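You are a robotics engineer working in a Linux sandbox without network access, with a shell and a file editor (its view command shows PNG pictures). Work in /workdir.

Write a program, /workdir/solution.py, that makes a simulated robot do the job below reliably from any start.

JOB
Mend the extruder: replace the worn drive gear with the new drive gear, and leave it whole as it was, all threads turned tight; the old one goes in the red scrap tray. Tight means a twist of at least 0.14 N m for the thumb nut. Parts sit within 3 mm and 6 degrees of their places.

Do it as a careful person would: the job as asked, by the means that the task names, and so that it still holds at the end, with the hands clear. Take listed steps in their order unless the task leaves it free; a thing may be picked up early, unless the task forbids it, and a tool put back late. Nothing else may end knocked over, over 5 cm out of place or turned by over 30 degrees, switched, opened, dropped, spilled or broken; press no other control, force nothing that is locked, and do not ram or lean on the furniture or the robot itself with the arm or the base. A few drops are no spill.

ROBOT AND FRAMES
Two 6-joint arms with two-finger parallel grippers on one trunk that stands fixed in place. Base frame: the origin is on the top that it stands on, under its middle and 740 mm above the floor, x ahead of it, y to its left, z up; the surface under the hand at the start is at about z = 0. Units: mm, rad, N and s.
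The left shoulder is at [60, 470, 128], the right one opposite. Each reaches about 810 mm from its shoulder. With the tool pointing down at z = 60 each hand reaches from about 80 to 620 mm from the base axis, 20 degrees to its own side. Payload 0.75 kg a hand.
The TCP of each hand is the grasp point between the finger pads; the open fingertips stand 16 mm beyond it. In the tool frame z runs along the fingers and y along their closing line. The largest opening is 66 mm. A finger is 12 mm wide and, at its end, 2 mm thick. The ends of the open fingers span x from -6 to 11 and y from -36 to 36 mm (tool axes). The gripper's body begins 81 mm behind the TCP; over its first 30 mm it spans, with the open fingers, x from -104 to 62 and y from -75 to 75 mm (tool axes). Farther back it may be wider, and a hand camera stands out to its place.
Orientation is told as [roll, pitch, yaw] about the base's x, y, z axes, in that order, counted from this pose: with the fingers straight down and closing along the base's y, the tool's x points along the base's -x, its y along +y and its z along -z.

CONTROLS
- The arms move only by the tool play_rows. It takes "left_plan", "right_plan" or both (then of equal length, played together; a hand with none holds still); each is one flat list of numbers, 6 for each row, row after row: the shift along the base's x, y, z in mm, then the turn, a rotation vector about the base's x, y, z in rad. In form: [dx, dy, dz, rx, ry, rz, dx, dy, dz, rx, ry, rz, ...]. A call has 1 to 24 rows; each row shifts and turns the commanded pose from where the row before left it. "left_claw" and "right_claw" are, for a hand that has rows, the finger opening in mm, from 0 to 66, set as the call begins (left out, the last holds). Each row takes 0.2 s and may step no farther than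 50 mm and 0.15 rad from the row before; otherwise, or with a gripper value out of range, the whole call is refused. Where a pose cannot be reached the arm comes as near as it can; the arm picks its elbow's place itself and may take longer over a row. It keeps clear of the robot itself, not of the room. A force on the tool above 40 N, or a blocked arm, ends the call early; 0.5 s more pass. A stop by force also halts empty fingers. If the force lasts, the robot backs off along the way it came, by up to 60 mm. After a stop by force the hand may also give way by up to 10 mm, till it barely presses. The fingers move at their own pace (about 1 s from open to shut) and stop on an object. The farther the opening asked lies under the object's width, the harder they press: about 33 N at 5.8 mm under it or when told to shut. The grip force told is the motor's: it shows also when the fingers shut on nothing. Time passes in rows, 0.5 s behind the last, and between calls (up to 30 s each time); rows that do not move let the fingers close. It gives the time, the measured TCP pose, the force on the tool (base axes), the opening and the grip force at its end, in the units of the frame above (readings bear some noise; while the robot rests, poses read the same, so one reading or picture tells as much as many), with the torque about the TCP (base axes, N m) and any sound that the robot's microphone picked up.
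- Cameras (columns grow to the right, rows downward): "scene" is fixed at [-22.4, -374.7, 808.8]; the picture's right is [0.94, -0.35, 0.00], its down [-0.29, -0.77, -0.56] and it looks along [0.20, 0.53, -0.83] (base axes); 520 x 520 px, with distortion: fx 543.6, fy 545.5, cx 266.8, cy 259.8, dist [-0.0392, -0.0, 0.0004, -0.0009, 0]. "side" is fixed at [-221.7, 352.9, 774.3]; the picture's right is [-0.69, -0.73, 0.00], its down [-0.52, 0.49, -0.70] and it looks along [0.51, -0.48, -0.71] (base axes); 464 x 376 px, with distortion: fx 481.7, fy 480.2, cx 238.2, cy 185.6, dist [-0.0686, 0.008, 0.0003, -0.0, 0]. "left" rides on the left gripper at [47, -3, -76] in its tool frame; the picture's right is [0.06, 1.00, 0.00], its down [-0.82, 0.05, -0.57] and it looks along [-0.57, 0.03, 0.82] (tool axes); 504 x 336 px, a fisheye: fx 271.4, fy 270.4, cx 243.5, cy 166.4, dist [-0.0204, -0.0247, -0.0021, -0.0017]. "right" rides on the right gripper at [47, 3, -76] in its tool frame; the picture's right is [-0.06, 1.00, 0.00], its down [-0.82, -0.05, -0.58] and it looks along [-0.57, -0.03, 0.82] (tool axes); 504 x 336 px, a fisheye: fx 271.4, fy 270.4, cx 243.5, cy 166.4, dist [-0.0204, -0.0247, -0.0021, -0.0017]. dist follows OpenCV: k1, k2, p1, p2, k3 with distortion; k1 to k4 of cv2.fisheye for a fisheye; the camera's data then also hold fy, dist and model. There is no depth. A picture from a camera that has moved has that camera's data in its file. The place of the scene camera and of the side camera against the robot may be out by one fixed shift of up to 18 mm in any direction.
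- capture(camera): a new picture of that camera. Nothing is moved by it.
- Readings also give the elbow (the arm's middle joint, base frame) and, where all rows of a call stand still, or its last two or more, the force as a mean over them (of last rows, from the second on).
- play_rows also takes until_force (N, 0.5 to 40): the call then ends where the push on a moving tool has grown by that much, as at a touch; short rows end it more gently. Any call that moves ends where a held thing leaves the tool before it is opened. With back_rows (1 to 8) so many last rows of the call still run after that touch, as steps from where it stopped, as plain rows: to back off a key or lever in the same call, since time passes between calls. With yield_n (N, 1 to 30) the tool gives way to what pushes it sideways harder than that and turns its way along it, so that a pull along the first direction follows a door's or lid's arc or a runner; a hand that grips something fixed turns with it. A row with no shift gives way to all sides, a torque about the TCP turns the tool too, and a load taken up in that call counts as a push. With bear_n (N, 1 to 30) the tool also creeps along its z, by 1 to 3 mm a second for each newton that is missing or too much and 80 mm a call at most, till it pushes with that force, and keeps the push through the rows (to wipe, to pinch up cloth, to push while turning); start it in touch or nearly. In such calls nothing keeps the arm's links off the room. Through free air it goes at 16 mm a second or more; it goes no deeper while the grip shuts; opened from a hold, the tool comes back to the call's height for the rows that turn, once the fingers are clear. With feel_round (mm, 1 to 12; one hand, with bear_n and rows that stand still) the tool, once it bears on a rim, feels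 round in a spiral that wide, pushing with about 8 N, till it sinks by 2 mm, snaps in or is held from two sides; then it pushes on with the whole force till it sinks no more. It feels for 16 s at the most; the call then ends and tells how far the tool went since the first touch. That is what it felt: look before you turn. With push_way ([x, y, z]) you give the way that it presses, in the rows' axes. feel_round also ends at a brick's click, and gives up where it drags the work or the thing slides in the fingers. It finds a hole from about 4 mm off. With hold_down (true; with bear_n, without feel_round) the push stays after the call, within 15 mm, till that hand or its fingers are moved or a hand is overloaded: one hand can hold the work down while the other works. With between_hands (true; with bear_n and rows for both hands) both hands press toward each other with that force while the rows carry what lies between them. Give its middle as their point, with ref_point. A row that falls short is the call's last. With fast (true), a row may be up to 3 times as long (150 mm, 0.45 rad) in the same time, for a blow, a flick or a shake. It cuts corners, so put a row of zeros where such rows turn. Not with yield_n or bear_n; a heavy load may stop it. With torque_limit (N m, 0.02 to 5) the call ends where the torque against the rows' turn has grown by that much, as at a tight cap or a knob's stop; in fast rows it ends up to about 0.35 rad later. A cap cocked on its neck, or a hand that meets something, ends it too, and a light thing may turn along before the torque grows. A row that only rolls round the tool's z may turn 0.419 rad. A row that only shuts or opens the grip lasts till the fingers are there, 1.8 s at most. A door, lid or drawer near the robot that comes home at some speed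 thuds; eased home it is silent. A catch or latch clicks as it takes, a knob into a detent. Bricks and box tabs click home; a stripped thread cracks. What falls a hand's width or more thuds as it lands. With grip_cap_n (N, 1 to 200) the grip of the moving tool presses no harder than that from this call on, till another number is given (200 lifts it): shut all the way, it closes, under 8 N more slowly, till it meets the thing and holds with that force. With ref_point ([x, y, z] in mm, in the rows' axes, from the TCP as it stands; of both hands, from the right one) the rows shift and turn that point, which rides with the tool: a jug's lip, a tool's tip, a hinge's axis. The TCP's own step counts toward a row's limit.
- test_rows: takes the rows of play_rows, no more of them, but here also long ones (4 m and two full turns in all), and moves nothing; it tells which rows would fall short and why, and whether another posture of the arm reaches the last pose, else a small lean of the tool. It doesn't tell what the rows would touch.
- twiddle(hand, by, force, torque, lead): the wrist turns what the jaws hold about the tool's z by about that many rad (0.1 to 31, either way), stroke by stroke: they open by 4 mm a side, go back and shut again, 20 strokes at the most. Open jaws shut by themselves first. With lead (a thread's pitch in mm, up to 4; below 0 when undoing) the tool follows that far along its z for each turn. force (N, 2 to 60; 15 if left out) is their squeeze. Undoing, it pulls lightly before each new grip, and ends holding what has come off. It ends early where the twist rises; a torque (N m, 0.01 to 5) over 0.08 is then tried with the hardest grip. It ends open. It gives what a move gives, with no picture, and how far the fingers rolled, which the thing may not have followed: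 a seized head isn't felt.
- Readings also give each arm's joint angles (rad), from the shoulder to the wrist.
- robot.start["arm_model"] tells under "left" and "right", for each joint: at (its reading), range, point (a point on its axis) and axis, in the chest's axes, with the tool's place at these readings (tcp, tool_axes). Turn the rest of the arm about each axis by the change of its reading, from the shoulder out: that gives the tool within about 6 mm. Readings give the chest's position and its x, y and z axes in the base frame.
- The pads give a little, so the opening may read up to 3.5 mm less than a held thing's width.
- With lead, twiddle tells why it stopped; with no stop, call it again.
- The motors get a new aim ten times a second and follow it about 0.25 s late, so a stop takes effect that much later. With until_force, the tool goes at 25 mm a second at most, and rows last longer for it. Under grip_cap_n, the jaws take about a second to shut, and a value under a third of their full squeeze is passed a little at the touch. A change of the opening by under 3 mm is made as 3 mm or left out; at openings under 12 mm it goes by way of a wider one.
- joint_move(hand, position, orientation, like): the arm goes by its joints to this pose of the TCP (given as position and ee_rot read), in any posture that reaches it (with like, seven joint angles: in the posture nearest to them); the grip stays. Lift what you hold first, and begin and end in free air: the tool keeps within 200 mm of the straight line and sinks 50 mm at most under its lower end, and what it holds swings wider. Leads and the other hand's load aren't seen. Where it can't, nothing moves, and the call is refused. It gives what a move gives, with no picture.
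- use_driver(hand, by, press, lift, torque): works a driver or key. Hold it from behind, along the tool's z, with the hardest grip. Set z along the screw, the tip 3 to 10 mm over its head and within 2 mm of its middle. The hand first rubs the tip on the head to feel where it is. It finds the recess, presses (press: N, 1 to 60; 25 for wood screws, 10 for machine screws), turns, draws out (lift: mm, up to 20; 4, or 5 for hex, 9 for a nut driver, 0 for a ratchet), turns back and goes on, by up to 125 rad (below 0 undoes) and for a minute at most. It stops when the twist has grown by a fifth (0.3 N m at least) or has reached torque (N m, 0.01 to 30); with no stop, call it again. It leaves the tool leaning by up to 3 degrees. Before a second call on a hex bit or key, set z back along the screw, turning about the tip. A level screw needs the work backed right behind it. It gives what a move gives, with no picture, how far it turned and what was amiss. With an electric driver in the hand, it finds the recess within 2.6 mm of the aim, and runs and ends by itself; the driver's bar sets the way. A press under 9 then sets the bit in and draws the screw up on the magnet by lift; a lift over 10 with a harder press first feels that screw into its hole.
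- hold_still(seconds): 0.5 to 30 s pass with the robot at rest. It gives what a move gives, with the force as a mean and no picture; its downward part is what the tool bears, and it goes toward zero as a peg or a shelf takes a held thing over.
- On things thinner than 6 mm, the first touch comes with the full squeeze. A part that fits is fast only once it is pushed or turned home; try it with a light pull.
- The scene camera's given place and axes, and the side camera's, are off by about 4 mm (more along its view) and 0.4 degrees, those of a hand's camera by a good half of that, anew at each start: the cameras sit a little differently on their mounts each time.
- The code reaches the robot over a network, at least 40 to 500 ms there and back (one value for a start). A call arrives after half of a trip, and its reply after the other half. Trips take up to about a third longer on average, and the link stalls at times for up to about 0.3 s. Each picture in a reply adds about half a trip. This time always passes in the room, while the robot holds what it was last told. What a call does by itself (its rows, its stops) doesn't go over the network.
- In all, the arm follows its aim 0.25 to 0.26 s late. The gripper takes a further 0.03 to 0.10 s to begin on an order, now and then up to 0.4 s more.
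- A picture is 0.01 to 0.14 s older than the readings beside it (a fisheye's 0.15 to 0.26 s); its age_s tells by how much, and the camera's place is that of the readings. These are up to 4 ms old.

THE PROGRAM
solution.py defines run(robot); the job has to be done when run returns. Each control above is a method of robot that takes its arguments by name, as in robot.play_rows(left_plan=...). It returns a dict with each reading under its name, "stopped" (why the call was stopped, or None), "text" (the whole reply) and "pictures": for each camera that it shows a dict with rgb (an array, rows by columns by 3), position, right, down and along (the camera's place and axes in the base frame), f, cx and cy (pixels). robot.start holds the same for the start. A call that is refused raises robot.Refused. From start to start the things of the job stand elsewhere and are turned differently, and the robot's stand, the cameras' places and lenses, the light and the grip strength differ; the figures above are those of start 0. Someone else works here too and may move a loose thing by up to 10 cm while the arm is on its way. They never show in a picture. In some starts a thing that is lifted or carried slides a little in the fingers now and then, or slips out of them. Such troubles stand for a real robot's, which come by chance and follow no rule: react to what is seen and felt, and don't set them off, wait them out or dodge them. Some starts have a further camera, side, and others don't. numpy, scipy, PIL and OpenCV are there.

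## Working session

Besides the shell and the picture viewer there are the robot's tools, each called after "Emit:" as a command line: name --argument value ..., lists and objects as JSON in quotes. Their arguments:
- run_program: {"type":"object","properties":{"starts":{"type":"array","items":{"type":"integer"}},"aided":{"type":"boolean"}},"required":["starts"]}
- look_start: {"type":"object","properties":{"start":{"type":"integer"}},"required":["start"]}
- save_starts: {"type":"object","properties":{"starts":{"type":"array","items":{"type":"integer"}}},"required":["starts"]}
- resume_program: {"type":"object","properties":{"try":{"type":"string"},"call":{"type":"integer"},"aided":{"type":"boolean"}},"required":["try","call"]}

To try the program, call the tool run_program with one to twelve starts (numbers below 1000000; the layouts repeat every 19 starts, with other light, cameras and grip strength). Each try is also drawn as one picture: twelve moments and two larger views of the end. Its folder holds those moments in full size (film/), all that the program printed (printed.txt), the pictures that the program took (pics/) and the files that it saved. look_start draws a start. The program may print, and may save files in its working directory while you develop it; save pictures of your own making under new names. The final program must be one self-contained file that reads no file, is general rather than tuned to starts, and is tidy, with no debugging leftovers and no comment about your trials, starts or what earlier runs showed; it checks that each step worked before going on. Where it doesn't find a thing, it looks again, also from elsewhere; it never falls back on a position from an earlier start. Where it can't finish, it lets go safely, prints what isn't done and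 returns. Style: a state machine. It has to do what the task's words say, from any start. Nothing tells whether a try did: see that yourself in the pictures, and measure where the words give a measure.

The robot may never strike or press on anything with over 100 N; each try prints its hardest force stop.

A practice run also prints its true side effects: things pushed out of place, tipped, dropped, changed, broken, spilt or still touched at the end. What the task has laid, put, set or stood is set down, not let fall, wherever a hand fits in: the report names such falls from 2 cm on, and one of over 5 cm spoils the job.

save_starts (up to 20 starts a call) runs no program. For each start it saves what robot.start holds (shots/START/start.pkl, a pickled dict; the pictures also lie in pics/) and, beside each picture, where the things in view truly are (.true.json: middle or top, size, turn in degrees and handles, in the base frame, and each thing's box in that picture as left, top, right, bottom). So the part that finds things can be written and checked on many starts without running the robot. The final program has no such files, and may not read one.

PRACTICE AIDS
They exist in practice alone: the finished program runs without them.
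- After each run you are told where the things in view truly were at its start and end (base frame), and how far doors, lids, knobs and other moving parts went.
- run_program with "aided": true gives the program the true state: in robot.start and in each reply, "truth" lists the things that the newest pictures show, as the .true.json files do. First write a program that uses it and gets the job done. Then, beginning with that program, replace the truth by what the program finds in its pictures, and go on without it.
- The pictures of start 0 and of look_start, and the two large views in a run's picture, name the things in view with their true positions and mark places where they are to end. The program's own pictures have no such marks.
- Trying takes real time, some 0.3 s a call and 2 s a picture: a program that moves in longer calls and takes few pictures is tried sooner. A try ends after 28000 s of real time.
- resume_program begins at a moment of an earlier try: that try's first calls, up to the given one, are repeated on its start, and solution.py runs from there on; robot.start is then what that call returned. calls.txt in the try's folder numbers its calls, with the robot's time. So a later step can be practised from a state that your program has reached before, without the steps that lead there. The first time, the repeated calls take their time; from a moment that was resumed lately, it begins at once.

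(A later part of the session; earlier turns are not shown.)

```bash
cd /workdir; cat src/p40_bench.py
```

```text
# ---------------------------------------------------------------- the bench

class Part:
    """A part of the extruder. `where` is "fitted", "started" (a nut that is not tight), "askew" (on its post,
    but not as it should be), "held", "loose", "lost" or "scrapped". `pose` is in the tool's frame while it is
    held, else in the base frame. On its post it lies `offset` off its seat, in the extruder's axes."""

    KINDS = {  # colour, width, height, height of the grip's middle, square
        "nut": ("orange", 21.1, 14.1, 9.5, False), "fan": ("black", 49.8, 11, 6.5, True),
        "spacer": ("white", 12, 11, 6.5, False), "sink": ("white", 50.1, 12, 7, True),
        "worn": ("black", 15.5, 18, 13.2, False), "gear": ("gold", 15.5, 18, 13.2, False)}

    def __init__(self, name, kind, seat, twist=0.0, where="fitted"):
        self.name, self.kind, self.shape = name, kind, SHAPES[kind]
        self.colour, self.width, self.height, self.hold, self.square = self.KINDS[kind]
        self.radius = self.width / 2 * (np.sqrt(2) if self.square else 1)
        self.middle = np.array([0, 0, self.height / 2])
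        self.pad = np.array([0.0 if kind == "nut" else 2.5, 0, 11])
        self.on_shaft = kind in ("gear", "worn")
        self.post_tip = SHAFT_TIP if self.on_shaft else STUD_TIP
        self.span = self.width
        self.seat = pose(seat, yaw_turn(twist))
        self.where, self.pose, self.hand, self.in_doubt = where, None, None, False
        self.offset, self.not_at, self.tried = np.zeros(3), [], []

    @property
    def opening(self):
        return min(66.0, self.span + 15)

    def is_on_post(self):
        return self.where in ("fitted", "started", "askew")

    def centre(self):
        return place(self.pose, self.middle)

    def take(self, hand, T):
        """Notes that the hand has gripped the part at pose T; the pads square it up between them."""
        local = inverse(hand.tool()) @ T
        middle, rotation, closing = place(local, self.middle) * (1, 0, 1), local[:3, :3], np.array([0, 1.0, 0])
        if self.square or self.span != self.width:
            face = max(np.r_[rotation.T, -rotation.T], key=lambda normal: normal[1])
            rotation = turn(np.cross(face, closing)) @ rotation
        else:
            axis = unit(rotation[:, 2] * (1, 0, 1))
            rotation = np.c_[closing, np.cross(axis, closing), axis]
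        self.where, self.hand, self.pose = "held", hand, pose(middle, rotation) @ pose(-self.middle)

    def is_between(self, hand):
        return self.span - 4.5 < hand.opening < self.span + 2

    def grips(self, T):
        """The yaws of the tool at which the fingers can close on the part at pose T, each with the span between them."""
        if not self.square and abs(T[2, 2]) > 0.7:
            return [(yaw, self.width) for yaw in np.arange(24) * 15 * DEG]
        faces = T[:3, :2].T if self.square else [np.cross(UP, T[:3, 2])]
        faces = [(face, self.width) for face in faces] + [(T[:3, 2], self.height)]
        return [(np.arctan2(face[1], face[0]) + side * np.pi / 2, span)
                for face, span in faces if abs(face[2]) < 0.5 for side in (1, -1)]

    def flipped(self, T):
        return T @ pose(self.middle, turn((np.pi, 0, 0))) @ pose(-self.middle)

    def lacking(self, T):
        """How many quarter turns the part, at pose T, is from standing as it has to."""
        return 0 if self.kind == "worn" else int(round(np.arccos(np.clip(T[2, 2], -1, 1)) / (np.pi / 2)))

    def found_at(self, T):
        """Notes the part as loose at pose T. Of the turns that have the same outline, it keeps that nearest
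        to its last; which of them is true stays in doubt until the part has been seen from near."""
        if self.pose is not None:
            last = self.pose[:3, :3]
            if self.kind != "nut" and T[:3, 2] @ last[:, 2] < 0:
                T = self.flipped(T)
            between = T[:3, :3].T @ last
            spin = np.arctan2(between[1, 0] - between[0, 1], between[0, 0] + between[1, 1])
            T = T @ pose(rotation=yaw_turn(spin - self.square * wrap(spin, np.pi / 2)))
        self.where, self.pose, self.in_doubt = "loose", T, self.kind not in ("spacer", "worn")

    def grasp(self, T, rotation):
        """The tool's pose, turned as given, with its pads on the part at pose T."""
        centre, heights = place(T, self.middle), self.heights(T)
        if T[2, 2] > 0.7:
            centre[2] = heights.min() + self.hold
        else:
            centre += T[:3, 2] * (1, 1, 0) * (abs(T[:3, 2] @ rotation[:, 1]) < 0.7) * min(3.0, self.hold + 1 - self.middle[2])
            centre[2] = max(centre[2] + 1, heights.max() - 12)
        tool = pose(centre, rotation) @ pose(-self.pad)
        return raised(tool, max(0.0, heights.min() + 2.2 - place(tool, BLADE)[:, 2].min()))

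    def heights(self, T):
        return place(T, self.shape.edges(np.zeros(3))[:, :3])[:, 2]

    def resting(self, point, rotation, floor=0.0):
        """The pose, turned as given, in which the part rests on the floor with its middle over the point."""
        T = pose((point[0], point[1], 0), rotation) @ pose(-self.middle)
        return raised(T, floor - self.heights(T).min())

    def ways_to_lie(self):
        """Turns that between them come near the outline of every way in which the part can rest."""
        flat = [yaw_turn(yaw) for yaw in np.arange(4 if self.square else 1) * np.pi / 8]
        flat += [turn((np.pi, 0, 0))] * (self.kind == "nut")
        yaws = np.arange(16 if self.kind == "nut" else 8) * np.pi / 8
        return flat + [yaw_turn(yaw) @ turn((np.pi / 2, 0, 0)) for yaw in yaws]


def leaning(yaw, lean):
    """The tool's turn; a lean above 0 lowers the side that bears the camera."""
    return yaw_turn(yaw) @ turn((0, -lean, 0)) @ TOOL_DOWN


def upright_lean(in_tool):
    """The lean of the tool at which a part, turned as given in the tool's frame, stands upright."""
    return np.arctan2(-in_tool[0, 2], -in_tool[2, 2])


def resting_lean(in_tool):
    """The lean at which to set a held part down, and the quarter turns that it then lacks to stand upright."""
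    if abs(in_tool[1, 2]) > 0.7:
        return wrap(np.arctan2(-in_tool[0, 0], -in_tool[2, 0]), np.pi / 2), 1
    for quarters in (0, 1, -1, 2):
        lean = wrap(upright_lean(in_tool) - quarters * np.pi / 2)
        if LEANS[0] - 8 * DEG < lean < LEANS[1] + 8 * DEG:
            return np.clip(lean, *LEANS), abs(quarters)


def extruder_signs(view, camera):
    """Where a picture shows the fan's hub with the nuts beside it, and at which yaw of the extruder."""
    hub = TopView.mean(TopView(view, camera, 86).of(view.colours["teal"]), 8)
    nuts = TopView.mean(TopView(view, camera, 97).of(view.colours["orange"]), 8)
    yaws = np.arange(-np.pi / 2, np.pi / 2, 7.5 * DEG)
    pairs = np.array([sum(np.roll(nuts, np.round(-(yaw_turn(yaw)[:2, :2] @ stud) / TopView.CELL).astype(int), (0, 1))
                          for stud in STUDS) for yaw in yaws])
    return hub * pairs.max(axis=0) / 2, yaws[pairs.argmax(axis=0)]


def find_tray(view, camera):
    """The pose of the red tray in a picture, or None."""
    top = TopView(view, camera, 22)
    red = top.of(view.colours["red"]) > 0.5
    labels, count = ndimage.label(ndimage.binary_closing(red, iterations=2) | (~top.seen & (TopView.mean(red, 16) > 0.05)))
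    for label in range(1, count + 1):
        points = TopView.GRID[(labels == label) & red]
        if len(points) * TopView.CELL ** 2 > 4500:
            centre, sides, angle = cv2.minAreaRect(points.astype(np.float32))
            if 88 < max(sides) < 118 and 68 < min(sides) < 96:
                return pose((*centre, 0), yaw_turn(angle * DEG + (sides[1] > sides[0]) * np.pi / 2))
    return None


def fit_loose(view, camera, part, T, covers, reach, yaw=6.0):
    """Fits a part that rests near pose T; gives its pose and how well that agrees, from 0 to 1."""
    prior = doubt((4, 4, 1.5), (1, 1, yaw), camera[:3, :3].T)
    fit = fit_shape(view, part.shape, inverse(camera) @ T, prior, reach, covers, part.middle)
    found = camera @ fit.seen
    spin = turn_of(found[:3, :3] @ T[:3, :3].T)[2] if part.square or abs(T[2, 2]) < 0.7 else 0.0
    level = pose(place(found, part.middle), yaw_turn(spin) @ T[:3, :3]) @ pose(-part.middle)
    return level, fit.agreement * min(1.0, fit.count / 25) * ramp(colour_share(view, fit.seen, part), 0.1, 0.3)


def colour_share(view, seen, part):
    """How much of the part's colour the picture has within its outline."""
    points = 0.7 * part.shape.edges(np.zeros(3))[::3, :3] + 0.3 * part.middle
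    return np.minimum(view.sample(view.colours[part.colour], view.project(place(seen, points))[None]), 1).mean()


def face_signs(view, seen, part):
    """Reads the end face of a part that is turned to the camera. Gives whether the pose takes it for the top,
    how much it looks like the top (above 1: it does), and whether its fins run crosswise; None if it shows badly."""
    top = seen[:3, 2] @ place(seen, part.middle) < 0
    face = (seen if top else part.flipped(seen)) @ pose((0, 0, part.height))
    if unit(face[:3, 3]) @ face[:3, 2] > -0.6 or np.linalg.norm(face[:3, 3]) > 150:
        return None

    def colours(x, y):
        points = place(face, np.stack(np.broadcast_arrays(x, y, 0.0), axis=-1))
        pixels = view.project(points.reshape(-1, 3)).reshape(points.shape[:2] + (2,))
        return np.log(view.sample(view.rgb, pixels) + 20)

    angles = np.linspace(0, 2 * np.pi, 208, endpoint=False)

    def rings(*radii):
        return colours(np.outer(radii, np.cos(angles)), np.outer(radii, np.sin(angles)))

    if part.kind == "fan":  # a teal hub
        return top, np.median(rings(2, 4, 6) @ (-1, 1, 0)) / 0.25, False
    if part.kind == "nut":  # no collar
        steps = np.abs(np.diff(rings(3.8, 4.4, 5, 5.6, 6.2, 6.8).mean(axis=2), 2, axis=0)).max(axis=0)
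        return top, 0.13 / np.percentile(steps, 80), False
    if part.kind == "sink":  # fins
        span = np.arange(-12, 12, 0.5)
        light = colours(span[:, None], span).mean(axis=2)
        ripples = [np.abs(np.fft.rfft(np.diff(light.mean(axis=axis))))[6:9].max() for axis in (1, 0)]
        return top, max(ripples) / 0.3, ripples[1] > ripples[0]
    rim = rings(7.1, 7.35, 7.6, 7.85, 8.1).mean(axis=0)  # teeth
    rim -= ndimage.gaussian_filter1d(rim, 4, axis=0, mode="wrap")
    power = (np.abs(np.fft.rfft(np.tanh(rim / (2 * rim.std(axis=0))), axis=0)) ** 2).sum(axis=1)
    return top, power[GEAR_TEETH - 1:GEAR_TEETH + 2].max() / power[GEAR_TEETH + np.r_[-9:-3, 4:10]].mean() / 3.6, False


def likely_spots(view, camera, part, floor, allowed):
    """Points of the allowed cells at which a picture shows something like the part, on the bench with open ground round it."""
    top = TopView(view, camera, floor + 0.6 * part.height)
    bare = view.bare()
    likeness = np.minimum(view.colours[part.colour] * (2 if part.kind == "sink" else 1), 1)
    score = TopView.mean(top.of((1 - bare) * likeness), 0.45 * part.width)
    if floor == 0:
        ground = top.of(np.maximum(bare, view.colours["red"]))
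        ring = [TopView.mean(image, part.radius + 20, part.radius + 8) for image in (ground, top.seen)]
        score *= ramp(ring[0] / (ring[1] + 0.05), 0.15, 0.5)
    return TopView.peaks(score * allowed, 0.25, 3)


class Bench:
    """What is known of the bench top: where it is bare, and what stands on it."""

    def __init__(self, gauge, parts):
        self.gauge, self.parts = gauge, parts
        self.tray, self.tray_seen_from = None, np.inf
        self.bare_votes, self.votes = np.zeros((2,) + TopView.GRID.shape[:2])

    def mask_extruder(self, view, camera):
        seen = inverse(camera) @ self.gauge.site()
        for limits in EXTRUDER_ROOM.box_array:
            view.mask(place(seen, filled([(x, y, z) for x in limits[0] for y in limits[1] for z in limits[2]])), 2)

    def take_in(self, view, camera):
        """Adds what a picture shows of the bare mat; steep and recent views count most."""
        self.mask_extruder(view, camera)
        top = TopView(view, camera, 0)
        weight = top.seen * top.steepness ** 6
        self.bare_votes += weight * (top.of(view.bare()) - 0.5 * self.bare_votes)
        self.votes += weight * (1 - 0.5 * self.votes)

    def bare(self):
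        return self.bare_votes > 0.62 * self.votes

    def loose_parts(self, but=None):
        return [part for part in self.parts if part.where in ("loose", "scrapped") and part is not but]

    def over_tray(self, points, margin=0.0):
        if self.tray is None:
            return np.zeros(np.shape(points)[:-1], bool)
        local = (np.asarray(points)[..., :2] - self.tray[:2, 3]) @ self.tray[:2, :2]
        return np.all(np.abs(local) < np.array([50, 40]) + margin, axis=-1)

    def deck(self):
        """The height of the extruder's top face as it now stands."""
        return max([PLATE_TOP] + [part.seat[2, 3] + part.height for part in self.parts if part.square and part.is_on_post()])

    def cover(self, camera, but=None):
        return self.assembly(but), inverse(camera) @ self.gauge.site()

    def assembly(self, but=None):
        shape = FRAME
        for part in self.parts:
            if part.is_on_post() and part is not but:
                shape = shape + part.shape.shifted(*(part.seat[:3, 3] + part.offset))
        return shape

    def free_room(self):
        """For each cell, how far off the nearest thing is."""
        taken = ~self.bare() | self.over_tray(TopView.GRID, 5) | TopView.round(np.zeros(2), 90)
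        for part in self.loose_parts():
            taken = taken | TopView.round(part.centre(), part.radius)
        return ndimage.distance_transform_edt(~taken) * TopView.CELL

    def gap_gauge(self, part):
        """A function that tells how much room the gripper has in a pose and at an opening, the part aside.
        Things that are known only as not being the mat count as being higher the wider they are."""
        site = self.gauge.site()
        solids = [(TRUNK, np.eye(4)), (self.assembly() + STUD_ROOM, inverse(site))]
        solids += [(other.shape, inverse(other.pose)) for other in self.loose_parts(part)]
        solids += [(TRAY, inverse(self.tray))] if self.tray is not None else []
        known = self.over_tray(TopView.GRID, 20) | TopView.round(site[:2, 3], 80) | TopView.round(np.zeros(2), 90)
        for other in self.loose_parts():
            known = known | TopView.round(other.centre(), other.radius + 14)
        unknown = ~self.bare() & ~known
        heights = np.where(unknown, 2 + 1.3 * TopView.CELL * ndimage.distance_transform_edt(unknown), -50)
        grippers = {}

        def gap(T, opening):
            if opening not in grippers:
                grippers[opening] = gripper_points(opening)
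            fingers, body = grippers[opening]
            gaps = []
            for points, spare in ((place(T, fingers), 0), (place(T, body), 2)):
                gaps += [shape.distance(place(back, points)) - spare for shape, back in solids]
                gaps.append((points[:, 2] - heights[TopView.cells(points)]).min() - spare + 5)
            return min(gaps)

        return gap

    def spot(self, view, camera, covers, part, on_deck=False):
        """Seeks a loose part in a picture, on the bench or on top of the extruder; gives its pose and how well that agrees."""
        site, deck = self.gauge.site(), self.deck()
        if on_deck:
            allowed = TopView.round(site[:2, 3], 36)
        else:
            self.mask_extruder(view, camera)
            allowed = TopView.round(np.array([200, 0]), 420) & ~TopView.round(np.zeros(2), 45)
        taken = [(other.centre(), other.radius + 3) for other in self.loose_parts(part)] + [(point, 12) for point in part.not_at]
        taken += [(place(site, other.seat[:3, 3]), other.radius) for other in self.parts
                  if on_deck and other.is_on_post() and other.seat[2, 3] >= deck]
        for point, radius in taken:
            allowed &= ~TopView.round(point, radius)
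        found = [(None, 0.0)]
        for point in likely_spots(view, camera, part, deck * on_deck, allowed):
            floor = deck if on_deck else TRAY_FLOOR * self.over_tray(point)
            for rotation in part.ways_to_lie():
                T, agreement = fit_loose(view, camera, part, part.resting(point, rotation, floor),
                                         covers + [self.cover(camera)], 12 if part.square else 5, yaw=12)
                if allowed[TopView.cells(place(T, part.middle))]:
                    found.append((T, agreement))
        return max(found, key=lambda fit: fit[1])
```

```bash
cd /workdir; sed -n 1,400p src/p50_job.py
```

```text
# ---------------------------------------------------------------- the job

Grasp = namedtuple("Grasp", "cost hand tool span opening part_pose lacking")


class Job:
    """The state machine. Each state is a method that does one step, checks it and gives the next state."""

    TRAVEL_HEIGHT = 138.0
    PITCH, THREAD = 0.7, 4.2
    TWIST, LEAST_TWIST = 0.21, 0.16
    MOST_TROUBLES, MOST_STEPS = 20, 300

    def __init__(self, robot):
        self.robot, self.gauge = robot, Gauge()
        self.hands = [Hand(robot, side, self.gauge) for side in ("left", "right")]
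        self.worker, self.busy = None, None
        self.worn = Part("worn gear", "worn", (0, 0, 31), twist=28 * DEG)
        self.gear = Part("new gear", "gear", (0, 0, 31), twist=28 * DEG, where="lost")
        self.stack = ([Part("heat sink", "sink", (0, 0, 52))]
                      + [Part("spacer", "spacer", (x, y, 64)) for x, y in STUDS]
                      + [Part("fan", "fan", (0, 0, 75))]
                      + [Part("thumb nut", "nut", (x, y, 86)) for x, y in STUDS])
        self.bench = Bench(self.gauge, [self.worn, self.gear] + self.stack)
        self.part, self.troubles, self.surveyed = None, [], False
        self.wrist_frictions = []

    def run(self):
        state = self.prepare
        for _ in range(self.MOST_STEPS):
            try:
                state = state()
            except (Trouble, self.robot.Refused) as trouble:
                self.troubles.append(str(trouble))
                state = self.recover
            if state is None:
                return
            if len(self.troubles) >= self.MOST_TROUBLES:
                break
        self.give_up()

    # -- states that get to know the bench

    def prepare(self):
        for hand in self.hands:
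            hand.get_in_step()
            for x in (0, -40, 30):
                hand.move(pose((x, 0, 0)) @ hand.home, opening=66)
                if hand.find_mount():
                    break
            else:
                raise Trouble("the %s camera does not show its fingers" % hand.side)
        return self.locate

    def locate(self):
        """Finds the extruder."""
        total, best, yaws = np.zeros((3,) + TopView.GRID.shape[:2])
        for x, y in ((0, 0), (-60, 120), (30, 200)):
            views = [View(self.robot.capture(camera=name)["pictures"][name])
                     for name in ("scene", "side") if name in self.robot.start["pictures"]]
            for hand in self.hands:
                self.travel(hand, pose((x, -hand.sign * y, 0)) @ hand.home)
                views.append(hand.look())
            for view in views:
                score, yaw = extruder_signs(view, view.told)
                total += ndimage.maximum_filter(score, 17) ** 2
                yaws, best = np.where(score > best, yaw, yaws), np.maximum(best, score)
            for point in TopView.peaks(cv2.GaussianBlur(total, (0, 0), 4), 0.02, 2):
                near = best * TopView.round(point, 25)
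                self.gauge.state[:3] = np.r_[point, yaws.flat[near.argmax()]]
                if self.confirm_site(self.nearer_hand()):
                    self.worker = self.busy
                    return self.survey
        raise Trouble("the extruder is not to be seen")

    def survey(self):
        """Maps the bench, looks out for the tray and the new gear, and picks the arm for the work."""
        helper = next(hand for hand in self.hands if hand is not self.worker)
        sightings = [(None, 0.6)]
        for hand in (self.worker, helper):
            if hand is helper and not self.calibrate(helper):
                raise Trouble("the %s camera does not make out the extruder" % helper.side)
            for view in self.sweep(hand, 210):
                self.note_tray(hand, view)
                sightings.append(self.bench.spot(view, hand.camera(), hand.finger_covers(), self.gear))
        found = max(sightings, key=lambda sighting: sighting[1])[0]
        if found is not None:
            self.gear.found_at(found)
        self.worker, self.surveyed = self.nearer_hand(), True
        return self.choose

    def choose(self):
        """Picks the step that brings the first open item forward."""
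        if not self.open_items():
            return self.inspect
        goal, part = self.open_items()[0]
        self.part = part
        if part.where == "lost":
            return self.search
        if part.where == "started" and goal == "fit":
            return self.screw_on
        if part.is_on_post():
            return self.unscrew if part.kind == "nut" else self.lift_off
        if goal == "scrap" and self.bench.tray is None and part.where == "loose":
            return self.search_tray
        if part.where == "loose":
            return self.pick_up
        if goal == "scrap" and self.tray_place(part.hand) is not None:
            return self.scrap
        if goal == "fit" and part.hand is self.worker and self.is_held_well(part):
            return self.fit
        return self.set_down

    def search(self):
        """Looks for a part that is not where it was thought to be: first near there, then all over."""
        part = self.part
        near = part.centre() if part.pose is not None else None
        off_post = np.linalg.norm((near - self.seat_of(part)[:3, 3])[:2]) if near is not None else np.inf
        if off_post < 65 and self.search_extruder(part):
            return self.choose
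        for hand, view in self.search_views(near):
            found, agreement = self.bench.spot(view, hand.camera(), hand.finger_covers(), part)
            if agreement > 0.65:
                part.found_at(found)
                return self.choose
        part.not_at = []
        if off_post < 25:
            part.where = "askew"
        raise Trouble("the %s is not to be seen" % part.name)

    def search_tray(self):
        for hand, view in self.search_views(None):
            if self.note_tray(hand, view):
                return self.choose
        raise Trouble("the scrap tray is not to be seen")

    # -- states that move parts

    def unscrew(self):
        hand, nut = self.worker, self.part
        low, high = self.reach_for_nut(nut)
        for stroke in range(30):
            self.grip_nut(nut, high)
            if stroke > 0 or nut.offset[2] < self.THREAD:
                nut.where = "started"
                self.turn_nut(nut, low)
            before = hand.tool()
            if hand.feel(raised(before, 9), 3, 4.5):
                return self.draw_off(self.seat_of(nut), before)
            hand.move(before, free=False)
            self.let_go_of_nut(nut)
        raise Trouble("a thumb nut does not come off")

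    def lift_off(self):
        hand, part = self.worker, self.part
        part.span = part.width
        opening = part.width + 9 if part.on_shaft else part.opening
        rotation = self.handy_seat(part, inverse(part.grasp(np.eye(4), leaning(-np.pi / 2, 0))), True)[:3, :3]

        def grasp():
            return part.grasp(self.seat_of(part), self.gauge.site()[:3, :3] @ rotation @ leaning(-np.pi / 2, 0))

        self.travel(hand, raised(grasp(), self.TRAVEL_HEIGHT - 10 - grasp()[2, 3]), opening)
        self.sight(hand)
        hand.move(raised(grasp(), 16), pace=8)
        self.sight(hand)
        hand.settle(raised(grasp(), 14), across=1.0, along=3)
        if not hand.feel(grasp(), 5, 4):
            raise Trouble("the fingers do not get down beside the " + part.name)
        hand.settle(grasp())
        self.grip_on(hand, part, self.seat_of(part))
        return self.draw_off(self.seat_of(part), hand.tool())

    def pick_up(self):
        part = self.part
        way = self.best_grasp(part, part.pose)
        hand, rotation, part.pose, part.span = way.hand, way.tool[:3, :3], way.part_pose, way.span
        part.tried.append(rotation)
        self.travel(hand, way.tool @ pose((0, 0, -100)), part.opening)
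        signs = []
        for back in (40, 12, None):
            before, view = part.pose, hand.look()
            if not self.find_again(hand, part, view):
                return self.choose
            signs.append(face_signs(view, inverse(hand.camera()) @ part.pose, part))
            spin = turn_of(part.pose[:3, :3] @ before[:3, :3].T)
            rotation = turn(spin) @ rotation
            if back is not None:
                hand.move(part.grasp(part.pose, rotation) @ pose((0, 0, -back)), pace=back / 3)
        self.check_side(part, [sign for sign in signs if sign is not None])
        grasp = part.grasp(part.pose, rotation)
        if way.opening < part.opening:
            hand.grip(way.opening)
        hand.settle(grasp @ pose((0, 0, -9)), across=1.0, along=3)
        if not hand.feel(grasp, 5, 4, grasp[:3, 2]):
            raise Trouble("the fingers do not get down beside the " + part.name)
        hand.settle(grasp, across=1.0, along=1.0, tries=3)
        self.grip_on(hand, part, part.pose)
        part.take(hand, part.pose)
        hand.lift(25)
        self.check_hold(part)
        part.tried = []
        return self.choose

    def set_down(self):
        part = self.part
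        hand = part.hand
        target = self.parking_place(part)
        self.travel(hand, raised(target, 100))
        self.bench.take_in(self.look_past(hand, part), hand.camera())
        if self.bench.free_room()[TopView.cells(place(target @ part.pose, part.middle))] < part.radius + 4:
            return self.set_down
        self.let_down(part, target, 0.0)
        return self.choose

    def scrap(self):
        part = self.part
        hand = part.hand
        for _ in range(4):
            target = self.tray_place(hand)
            if target is None:
                return self.choose
            self.travel(hand, raised(target, 115))
            before = self.bench.tray
            if not any(self.note_tray(hand, hand.look(), True) for _ in self.standpoints(hand)):
                self.bench.tray = None
                return self.choose
            if np.linalg.norm(self.bench.tray[:2, 3] - before[:2, 3]) < 12:
                break
        self.let_down(part, self.tray_place(hand), TRAY_FLOOR)
        self.find_again(hand, part, hand.look())
        self.note_if_scrapped()
        return self.choose

    def fit(self):
        """Threads the held part on its post or posts and guides it down to its seat."""
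        hand, part = self.worker, self.part
        seat = self.handy_seat(part, part.pose, not part.square)
        tip = part.post_tip - seat[2, 3]

        def over_seat(height):
            return self.gauge.site() @ raised(seat, height) @ inverse(part.pose)

        def height():
            return -hand.miss(over_seat(0))[2]

        self.travel(hand, over_seat(STUD_TIP + 16 - seat[2, 3]))
        self.sight(hand, part)
        if part.on_shaft:
            hand.settle(over_seat(STUD_TIP + 10 - seat[2, 3]), across=1.5, along=4)
            hand.move(over_seat(tip + 14), pace=8)
            self.sight(hand, part)
        hand.move(over_seat(tip + 5), pace=4)
        self.sight(hand, part)
        if not self.is_held_well(part):
            hand.move(over_seat(STUD_TIP + 16 - seat[2, 3]), pace=8)
            return self.choose
        hand.settle(over_seat(tip + 3), across=0.5)
        hand.feel(over_seat(tip - 8), 2.2, 3)
        if height() > tip - (5.5 if part.on_shaft else 2.5):
            hand.seek_hole()
        if height() > tip - 2.5 or np.hypot(*hand.miss(over_seat(0))[:2]) > 5:
            raise Trouble("the %s does not go on" % part.name)
        if part.kind == "nut":
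            part.where, part.offset = "started", UP * self.THREAD
            return self.screw_on
        hand.feel(over_seat(-6), 3, 3.5)
        hand.relax()
        self.sight(hand, part)
        if height() > (9.5 if part.on_shaft else 2.5) or np.hypot(*hand.miss(over_seat(0))[:2]) > 4:
            raise Trouble("the %s does not go all the way down" % part.name)
        hand.grip(part.width + 9 if part.on_shaft else part.opening)
        part.where = "askew"
        hand.lift(30)
        return self.check_seat

    def screw_on(self):
        hand, nut = self.worker, self.part
        held = nut.is_between(hand)
        low, high = self.stroke_range(nut) if held else self.reach_for_nut(nut)
        wanted = self.TWIST
        for stroke in range(30):
            if stroke > 0 or not held:
                self.grip_nut(nut, low)
            hand.move(raised(hand.tool(), -1), free=False)
            self.turn_nut(nut, high, pace=0.3, torque_limit=0.12)
            twist = self.tighten(high, wanted) if hand.stopped else 0.0
            self.let_go_of_nut(nut)
            if twist > wanted:
                nut.where, nut.offset = "askew", np.zeros(3)
                hand.lift(22)
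                return self.check_seat
            if twist > 0.12:
                wanted = max(self.LEAST_TWIST, wanted - 0.015)
        nut.where = "askew"
        raise Trouble("a thumb nut does not get tight")

    # -- states that end a step or the job

    def check_seat(self):
        part = self.part
        self.worker.get_in_step()
        if not self.is_seated(part):
            raise Trouble("the %s does not sit in its place" % part.name)
        part.where = "fitted"
        return self.choose

    def inspect(self):
        """A last look at the whole extruder."""
        self.travel(self.worker, pose((0, -self.worker.sign * 60, -40)) @ self.viewpoint(self.worker), 66)
        for part in self.stack[-3:]:
            if not self.is_seated(part):
                part.where = "askew"
                raise Trouble("the %s does not sit in its place" % part.name)
        return self.finish

    def finish(self):
        for hand in self.hands:
            self.travel(hand, hand.home)
        print("The new gear is fitted, the extruder is whole and tight, and the worn gear lies in the tray.")

    def recover(self):
        """Lets go of what is fixed, gets into free air, and finds out what the hands still hold."""
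        for hand in self.hands if self.busy is None else [self.busy]:
            hand.bias, hand.stickiness = np.zeros((2, 6))
            hand.relax()
            hand.in_step = False
            part = self.held_by(hand)
            if part is not None and not part.is_between(hand):
                self.note_slip(part)
            elif part is not None and hand.tool()[2, 3] < self.TRAVEL_HEIGHT - 12:
                if not hand.feel(raised(hand.tool(), 12), 4, 7):
                    hand.relax()
                    self.note_slip(part)
            if self.held_by(hand) is None and self.part is not None:
                hand.grip(np.clip(self.part.span + 7, hand.opening, 66))
            if hand.tool()[2, 3] < self.TRAVEL_HEIGHT - 5:
                hand.lift(self.TRAVEL_HEIGHT - hand.tool()[2, 3])
            hand.get_in_step()
        self.note_if_scrapped()
        if self.worker is None:
            return self.prepare
        return self.choose if self.surveyed else self.survey

    def give_up(self):
        """Sets down what is held, draws the hands back, and tells what is left."""
        for step in (self.recover, self.set_down, lambda: self.travel(self.busy, self.busy.home)):
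            try:
                if step != self.set_down or self.held_by(self.busy) is not None:
                    step()
            except (Trouble, self.robot.Refused):
                pass
        items = ["%s the %s" % (goal, part.name) for goal, part in self.open_items()] or ["the last check"]
        print("Not done: %s. Last trouble: %s." % (", ".join(items), (["too many steps"] + self.troubles)[-1]))

    # -- checks

    def open_items(self):
        """What is still to be done, in order."""
        items = [("scrap", self.worn)] if self.worn.where != "scrapped" else []
        items += [("fit", part) for part in [self.gear] + self.stack if part.where != "fitted"]
        level = items[0][1].seat[2, 3] if items else np.inf
        return [("take off", part) for part in self.stack[::-1] if part.seat[2, 3] > level and part.where != "loose"] + items

    def held_by(self, hand):
        return next((part for part in self.bench.parts if part.where == "held" and part.hand is hand), None)

    @staticmethod
    def note_slip(part):
        part.where, part.pose, part.offset = "lost", part.hand.tool() @ part.pose, np.zeros(3)

    def note_if_scrapped(self):
        if self.worn.where == "loose" and self.bench.over_tray(self.worn.centre(), -7):
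            self.worn.where = "scrapped"

    @staticmethod
    def is_held_well(part):
        """Whether the part stands upright enough in the fingers, and far enough out of them, to be fitted."""
        tips_over_foot = place(inverse(part.pose), BLADE[:2])[:, 2].min()
        return abs(upright_lean(part.pose)) < 7 * DEG and tips_over_foot > part.hold - 6.2

    def check_hold(self, part, view=None):
        """Measures how the part lies in the fingers."""
        hand = part.hand
        if not part.is_between(hand):
            raise Trouble("the %s has slipped out of the fingers" % part.name)
        view, to_camera, covers = view or hand.look(), inverse(hand.mount), hand.finger_covers()
        axes, expected = to_camera[:3, :3], to_camera @ part.pose
        fit = fit_shape(view, part.shape, expected, doubt((1, 0.4, 0.6), (0.4, 1, 0.4), axes), 0, covers, part.middle)
        if fit.agreement < 0.7:
            slid = fit_shape(view, part.shape, expected, doubt((4, 0.5, 4), (0.5, 10, 0.5), axes), 14, covers, part.middle)
            fit = slid if slid.agreement > fit.agreement + 0.12 else fit
        if fit.agreement > 0.35:
            part.pose = hand.mount @ fit.seen

    def sight(self, hand, part=None):
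        """Looks at the extruder to put the gauge right. The part, held or newly put on, is not relied on for it."""
        view, covers = hand.look(), hand.finger_covers()
```

```bash
cd /workdir; sed -n 401,760p src/p50_job.py
```

```text
        if part is not None and part.where == "held":
            self.check_hold(part, view)
            covers.append((part.shape, inverse(hand.mount) @ part.pose))
        elif part is not None:
            covers.append((part.shape, inverse(hand.camera()) @ self.seat_of(part)))
        shape = self.bench.assembly(part)
        if not (hand.sight_extruder(view, shape, covers) or hand.sight_extruder(view, shape, covers, 25)):
            raise Trouble("the extruder cannot be made out")
        return view

    def is_seated(self, part):
        """Measures how far a part on its post lies off its seat."""
        for _ in self.standpoints(self.worker):
            offset, agreement = self.fit_on_post(self.sight(self.worker, part), part, (0, 4, 8))
            if agreement > 0.4:
                break
        seated = agreement > 0.2 and np.hypot(*offset[:2]) < 2.5 and offset[2] < 2.5
        part.offset = np.r_[np.clip(offset[:2], -1, 1) * part.square, 0 if seated else max(0, offset[2])]
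        return seated

    def fit_on_post(self, view, part, rises):
        """The offset from its seat at which a view shows the part on its post, and how well that agrees."""
        camera, site = self.worker.camera(), self.gauge.site()
        covers = self.worker.finger_covers() + [self.bench.cover(camera, part)]
        play = 1.0 if part.square else 0.5
        prior = doubt((play, play, 1.5 if part.square else 3), (0.5, 0.5, 2), camera[:3, :3].T)
        fits = [fit_shape(view, part.shape, inverse(camera) @ site @ raised(part.seat, rise), prior, 0, covers, part.middle)
                for rise in rises]
        fit = max(fits, key=lambda fit: fit.agreement + 0.1 * (fit is fits[0]))
        return (inverse(site) @ camera @ fit.seen)[:3, 3] - part.seat[:3, 3], fit.agreement * min(1.0, fit.count / 25)

    def find_again(self, hand, part, view):
        """Looks at a loose part. True if it lies about as thought; else its record is put right."""
        camera, covers, before = hand.camera(), hand.finger_covers(), part.pose
        found, agreement = fit_loose(view, camera, part, before, covers + [self.bench.cover(camera)], 16)
        if agreement < 0.75:
            other, better = self.bench.spot(view, camera, covers, part, part.heights(before).min() > PLATE_TOP - 5)
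            if better > max(agreement + 0.1, 0.6):
                part.found_at(other)
                return np.linalg.norm(difference(part.pose, before) / (8, 8, 8, 0.3, 0.3, 0.3)) < 1
        if agreement < 0.45:
            part.where = "lost"
            part.not_at.append(part.centre())
            return False
        part.pose = found
        return True

    @staticmethod
    def check_side(part, signs):
        """Tells from near views of its face whether a part that was found lies the way round that it is thought to."""
        if part.in_doubt and signs:
            looks_like_top = np.mean([likeness for _, likeness, _ in signs]) > 1
            taken_for_top, _, crosswise = signs[-1]
            if looks_like_top != taken_for_top:
                part.pose = part.flipped(part.pose)
                raise Trouble("the %s lies the other way up" % part.name)
            if looks_like_top and crosswise:
                part.pose = part.pose @ pose(rotation=yaw_turn(np.pi / 2))
                raise Trouble("the %s lies crosswise" % part.name)
            part.in_doubt = part.lacking(part.pose) > 0

    def note_tray(self, hand, view, anyway=False):
        found = find_tray(view, hand.camera())
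        if found is not None:
            distance = np.linalg.norm(hand.camera()[:3, 3] - found[:3, 3])
            if anyway or self.bench.tray is None or distance < self.bench.tray_seen_from:
                self.bench.tray, self.bench.tray_seen_from = found, distance
        return found is not None

    # -- ways of looking

    def viewpoint(self, hand):
        x, y = self.gauge.state[:2]
        return down((np.clip(x, 170, 260), y + hand.sign * 110, 200), hand.yaw)

    def calibrate(self, hand, reach=45):
        """Lets a hand whose errors are not yet known find the extruder, from afar and then from nearer."""
        self.travel(hand, self.viewpoint(hand))
        shape = self.bench.assembly()
        if not hand.sight_extruder(hand.look(), shape, hand.finger_covers(), reach, 0.55):
            return False
        self.travel(hand, pose((0, -hand.sign * 50, -30)) @ self.viewpoint(hand))
        return hand.sight_extruder(hand.look(), shape, hand.finger_covers(), 20, 0.55)

    def confirm_site(self, hand):
        """Checks the guess at the extruder's place, and tells its front from its back."""
        if not self.calibrate(hand):
            return False
        view, shape, agreements = hand.look(), self.bench.assembly(), []
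        for yaw in (0, np.pi):
            seen = inverse(hand.camera()) @ self.gauge.site() @ pose(rotation=yaw_turn(yaw))
            agreements.append(fit_shape(view, shape, seen, doubt(1, 0.5, np.eye(3)), 0, hand.finger_covers()).agreement)
        self.gauge.state[2] += np.pi * (agreements[1] > agreements[0] + 0.03)
        return True

    def sweep(self, hand, x):
        for y in (20, 125, 230, 335):
            target = down((x, hand.sign * y, 200), hand.yaw)
            if hand.reaches(target):
                self.travel(hand, target)
                view = hand.look()
                self.bench.take_in(view, hand.camera())
                yield view

    @staticmethod
    def standpoints(hand):
        """Halts where the hand is, and then a little farther back to either side."""
        start = hand.tool()
        yield
        for step in ((25, 0, -20), (-25, 0, -20)):
            if hand.reaches(start @ pose(step)):
                hand.move(start @ pose((0, 0, step[2])), start @ pose(step))
                yield

    def search_extruder(self, part):
        """Looks whether a lost part has gone on its post or lies on top of the extruder."""
        hand, site = self.worker, self.gauge.site()
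        for yaw in (0, 0.8, -0.8):
            self.travel(hand, down((*site[:2, 3], self.TRAVEL_HEIGHT), hand.yaw + yaw) @ pose((-25, 0, 0)), 66)
            view = self.sight(hand)
            found, agreement = self.bench.spot(view, hand.camera(), hand.finger_covers(), part, True)
            offset, on_post = self.fit_on_post(view, part, np.arange(0, part.post_tip - part.seat[2, 3] + 2, 3.5))
            if on_post > max(0.55, agreement - 0.15):
                part.where, part.offset = "askew", offset
                return True
            if agreement > 0.62:
                part.found_at(found)
                return True
        return False

    def search_views(self, near):
        hands = sorted(self.hands, key=lambda hand: hand is not self.busy)
        if near is not None:
            hand = hands[0]
            for aside, yaw in ((0, 0), (70, 0), (0, 0.7), (0, -0.7)):
                target = down((np.clip(near[0], 165, 290), near[1] + hand.sign * aside, 170), hand.yaw + yaw)
                if hand.reaches(target):
                    self.travel(hand, target, 66)
                    yield hand, hand.look()
        for x in (210, 290, 150):
            for hand in hands:
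                self.travel(hand, hand.home, 66)
                for view in self.sweep(hand, x):
                    yield hand, view

    def look_past(self, hand, part):
        view = hand.look()
        self.check_hold(part, view)
        view.mask(place(inverse(hand.mount) @ part.pose, part.shape.edges(np.zeros(3))[:, :3]), 6)
        return view

    # -- choices of poses

    def nearer_hand(self):
        return min(self.hands, key=lambda hand: np.linalg.norm(hand.chain.shoulder[:2] - self.gauge.state[:2]))

    def seat_of(self, part):
        return self.gauge.site() @ pose(part.offset) @ part.seat

    def handy_seat(self, part, in_tool, any_way):
        """The part's seat, or that turned half round if the worker reaches it better so."""
        options = [part.seat, part.seat @ pose(rotation=yaw_turn(np.pi))]
        tools = [self.gauge.site() @ seat @ inverse(in_tool) for seat in options]
        turned = [self.worker.awkwardness(tool) for tool in tools]
        return options[int(turned[0] > (turned[1] if any_way else 2.0))]

    def best_grasp(self, part, T):
        """The way to take a part at pose T with the most room and the fewest regrasps."""
        gap, options = self.bench.gap_gauge(part), []
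        for T in (T, part.flipped(T)) if part.kind == "spacer" else (T,):
            for lean in np.r_[np.array([0, -5, 5, -13, 13, -24, 24]) * DEG, LEANS]:
                for yaw, span in part.grips(T):
                    tool = part.grasp(T, leaning(yaw, lean))
                    lacking = part.lacking(T) and resting_lean(tool[:3, :3].T @ T[:3, :3])[1]
                    for play in (15, 7):
                        opening = min(66.0, span + play)
                        room = min(gap(tool @ pose((0, 0, -back)), opening) for back in (0, 50, 100))
                        if room > 2:
                            break
                    cost = 4 * max(0, 8 - room) + 25 * abs(lean) + 2 * (lean > 0) + 70 * lacking + 15 - play + 10 * (span != part.width)
                    cost += 6 * sum(np.linalg.norm(turn_of(tool[:3, :3] @ tried.T)) < 0.2 for tried in part.tried)
                    options += [Grasp(cost + 2 * hand.awkwardness(tool) + 9 * (not self.can_finish(hand, part)) + 40 * (room < 0.5),
                                      hand, tool, span, opening, T, lacking) for hand in self.hands if room > -1]
        for grasp in sorted(options, key=lambda option: option.cost):
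            ends = [grasp.tool, grasp.tool @ pose((0, 0, -100))]
            if grasp.hand.reaches(*ends, *[self.aloft(end) for end in ends]):
                return grasp
        raise Trouble("there is no way to grasp the " + part.name)

    def aloft(self, T):
        return raised(T, max(0.0, self.TRAVEL_HEIGHT - T[2, 3]))

    def can_finish(self, hand, part):
        if part is not self.worn:
            return hand is self.worker
        return hand.reaches(down((*self.bench.tray[:2, 3], 145), hand.yaw))

    def parking_place(self, part):
        """The tool's pose that sets the held part on a free spot, within reach of the hand that is to go on with it."""
        hand = part.hand
        taker = min(self.hands, key=lambda other: (part.kind == "worn" and self.bench.tray is not None
                                                   and not self.can_finish(other, part), other is not self.worker))
        (lean, lacking), room, gap = resting_lean(part.pose), self.bench.free_room(), self.bench.gap_gauge(part)
        lacking *= part.kind != "worn"
        wanted = np.array([200, hand.sign * 210 * (taker is hand)])
        spots = TopView.GRID[::6, ::6].reshape(-1, 2)
        spots = spots[(spots[:, 0] > 100) & (spots[:, 0] < 330) & (np.abs(spots[:, 1]) < 335)]
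        spots = spots[np.argsort(np.linalg.norm(spots - wanted, axis=1))]
        for spare, least_gap in ((30, 10), (16, 6), (8, 3)):
            for spot in spots[room[TopView.cells(spots)] > part.radius + spare][::3 if lacking else 1]:
                if not taker.reaches(down((*spot, self.TRAVEL_HEIGHT), taker.yaw)):
                    continue
                for yaw in (0, 0.8, -0.8, 1.6, -1.6) if abs(lean) > 10 * DEG or lacking else (0,):
                    target = self.standing(part, spot, leaning(hand.yaw + yaw, lean), 0.0)
                    if gap(target, part.opening) > least_gap and hand.reaches(target, raised(target, 125)):
                        if not lacking or self.can_right(part, target @ part.pose):
                            return target
        raise Trouble("there is no free spot for the " + part.name)

    def can_right(self, part, T):
        try:
            return self.best_grasp(part, T).lacking < part.lacking(T)
        except Trouble:
            return False

    @staticmethod
    def standing(part, spot, rotation, floor):
        """The tool's pose, turned as given, at which the held part touches the floor at the spot."""
        return part.resting(spot, rotation @ part.pose[:3, :3], floor) @ inverse(part.pose)

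    def tray_place(self, hand):
        """The tool's pose that stands the worn gear in the tray, or None if this hand cannot."""
        tray, part = self.bench.tray, self.worn
        if tray is None:
            return None
        gap, lean = self.bench.gap_gauge(part), resting_lean(part.pose)[0]
        targets = [self.standing(part, tray[:2, 3], leaning(hand.yaw + yaw, lean), TRAY_FLOOR)
                   for yaw in np.arange(-5, 6) * 0.35]
        for target in sorted(targets, key=lambda T: hand.awkwardness(T) - min(gap(T, part.opening), 14) / 3):
            if gap(target, part.opening) > 5 and hand.reaches(target, raised(target, 120)):
                return target
        return None

    def stroke_range(self, nut):
        """The widest span of the wrist's angle over a nut in which the gripper keeps clear of the trunk."""
        hand = self.worker
        middle = nut.grasp(self.seat_of(nut), leaning(hand.yaw, 0))
        own, body = hand.angles_for(middle)[5] * hand.chain.spin, gripper_points(nut.opening)[1]
        angles = np.linspace(-hand.ROLL_LIMIT, hand.ROLL_LIMIT, 56)
        clear = [TRUNK.distance(place(middle @ pose(rotation=yaw_turn(angle - own)), body)) > 10 for angle in angles]
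        labels, count = ndimage.label(clear)
        if count == 0:
            raise Trouble("there is no room to turn a thumb nut")
        span = angles[labels == 1 + np.bincount(labels)[1:].argmax()]
        return span[0], span[-1]

    # -- motions

    def travel(self, hand, target, opening=None):
        """Goes up, across and down to the target. The other hand makes way first."""
        if self.busy not in (None, hand):
            self.travel(self.busy, self.busy.home)
        self.busy = hand
        start = hand.tool()
        way = difference(target, start)
        stops = []
        if np.hypot(*way[:2]) > 12 or np.linalg.norm(way[3:]) > 0.3:
            stops = [self.aloft(start), self.aloft(target)]
            near_trunk = [T for T in stops if np.hypot(*T[:2, 3]) < 160]
            if np.linalg.norm(way[3:]) > 0.3:
                stops[1:1] = [pose(np.r_[unit(T[:2, 3]) * 175, T[2, 3]], T[:3, :3]) for T in near_trunk]
            stops = [T for T in stops if min(np.linalg.norm(difference(T, end)[:3]) for end in (start, target)) > 2]
        hand.move(*stops, target, pace=30, opening=opening)

    def grip_on(self, hand, part, T):
        """Closes the fingers on the part, which should be at pose T."""
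        hand.grip(0)
        if hand.opening < 3:
            part.where, part.pose = "lost", T
        if not part.is_between(hand):
            raise Trouble("the fingers did not close on the " + part.name)

    def draw_off(self, T, tool):
        """Draws the part, which lay at pose T when the tool was at `tool`, up off its post."""
        hand, part = self.worker, self.part
        part.take(hand, hand.tool() @ inverse(tool) @ T)
        part.offset = np.zeros(3)
        if not hand.feel(raised(tool, part.post_tip + 6 - T[2, 3]), 6, 9):
            raise Trouble("the %s sticks" % part.name)
        hand.move(raised(tool, self.TRAVEL_HEIGHT - tool[2, 3]), pace=8)
        self.check_hold(part)
        return self.choose

    def let_down(self, part, target, floor):
        """Lowers the held part until it stands on the floor, lets go, and backs off."""
        hand, spot = part.hand, place(target @ part.pose, part.middle)
        hand.move(raised(target, 14), pace=15)
        self.check_hold(part)
        target = self.standing(part, spot, target[:3, :3], floor)
        hand.move(raised(target, 5), pace=4, free=False)
        if hand.feel(raised(target, -9), 1.5, 1.8):
            raise Trouble("the %s finds no footing" % part.name)
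        if hand.miss(target)[2] < -6:
            self.bench.bare_votes[TopView.round(spot, part.radius)] = 0
            raise Trouble("something is in the way of the " + part.name)
        hand.relax()
        T = hand.tool() @ part.pose
        hand.grip(part.opening)
        upward = max(np.r_[T[:3, :3].T, -T[:3, :3].T], key=lambda axis: axis[2])
        level = turn(np.cross(upward, UP)) @ T[:3, :3]
        part.where, part.pose = "loose", part.resting(place(T, part.middle), level, part.heights(T).min())
        hand.lift(35)

    def reach_for_nut(self, nut):
        """Brings the open fingers over a nut on its stud; gives the span in which the wrist may turn."""
        hand = self.worker
        self.travel(hand, raised(nut.grasp(self.seat_of(nut), leaning(hand.yaw, 0)), 28), nut.opening)
        self.sight(hand)
        hand.move(raised(nut.grasp(self.seat_of(nut), leaning(hand.yaw, 0)), 10), pace=6)
        return self.stroke_range(nut)

    def grip_nut(self, nut, angle):
        """Turns the open fingers back to the wrist's angle, centres them on the stud and grips the nut."""
        hand = self.worker
        hand.roll(angle - hand.wrist(), torque_limit=0.35)
        if hand.stopped:
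            raise Trouble("the open fingers have met something")
        self.wrist_frictions.append(abs(hand.twist()))
        self.sight(hand)
        rotation = hand.tool()[:3, :3]
        hand.settle(nut.grasp(self.seat_of(nut), turn(np.cross(rotation[:, 2], -UP)) @ rotation), 1.0, 1.5, 4)
        self.grip_on(hand, nut, self.seat_of(nut))

    def turn_nut(self, nut, angle, **options):
        hand, start = self.worker, self.worker.wrist()
        hand.roll(angle - start, **options)
        nut.offset[2] = np.clip(nut.offset[2] - self.PITCH * (hand.wrist() - start) / (2 * np.pi), 0, self.THREAD)

    def tighten(self, limit, wanted):
        """Turns the gripped nut on in short steps; gives the highest twist that two steps running have met."""
        hand, last, best = self.worker, 0.0, 0.0
        for _ in range(15):
            if best > wanted or hand.wrist() > limit:
                break
            hand.roll(0.07)
            twist = hand.twist() - np.mean(self.wrist_frictions)
            last, best = twist, max(best, min(last, twist))
        return best

    def let_go_of_nut(self, nut):
        self.worker.grip(nut.opening)
        self.worker.lift(8)


def run(robot):
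    Job(robot).run()
```

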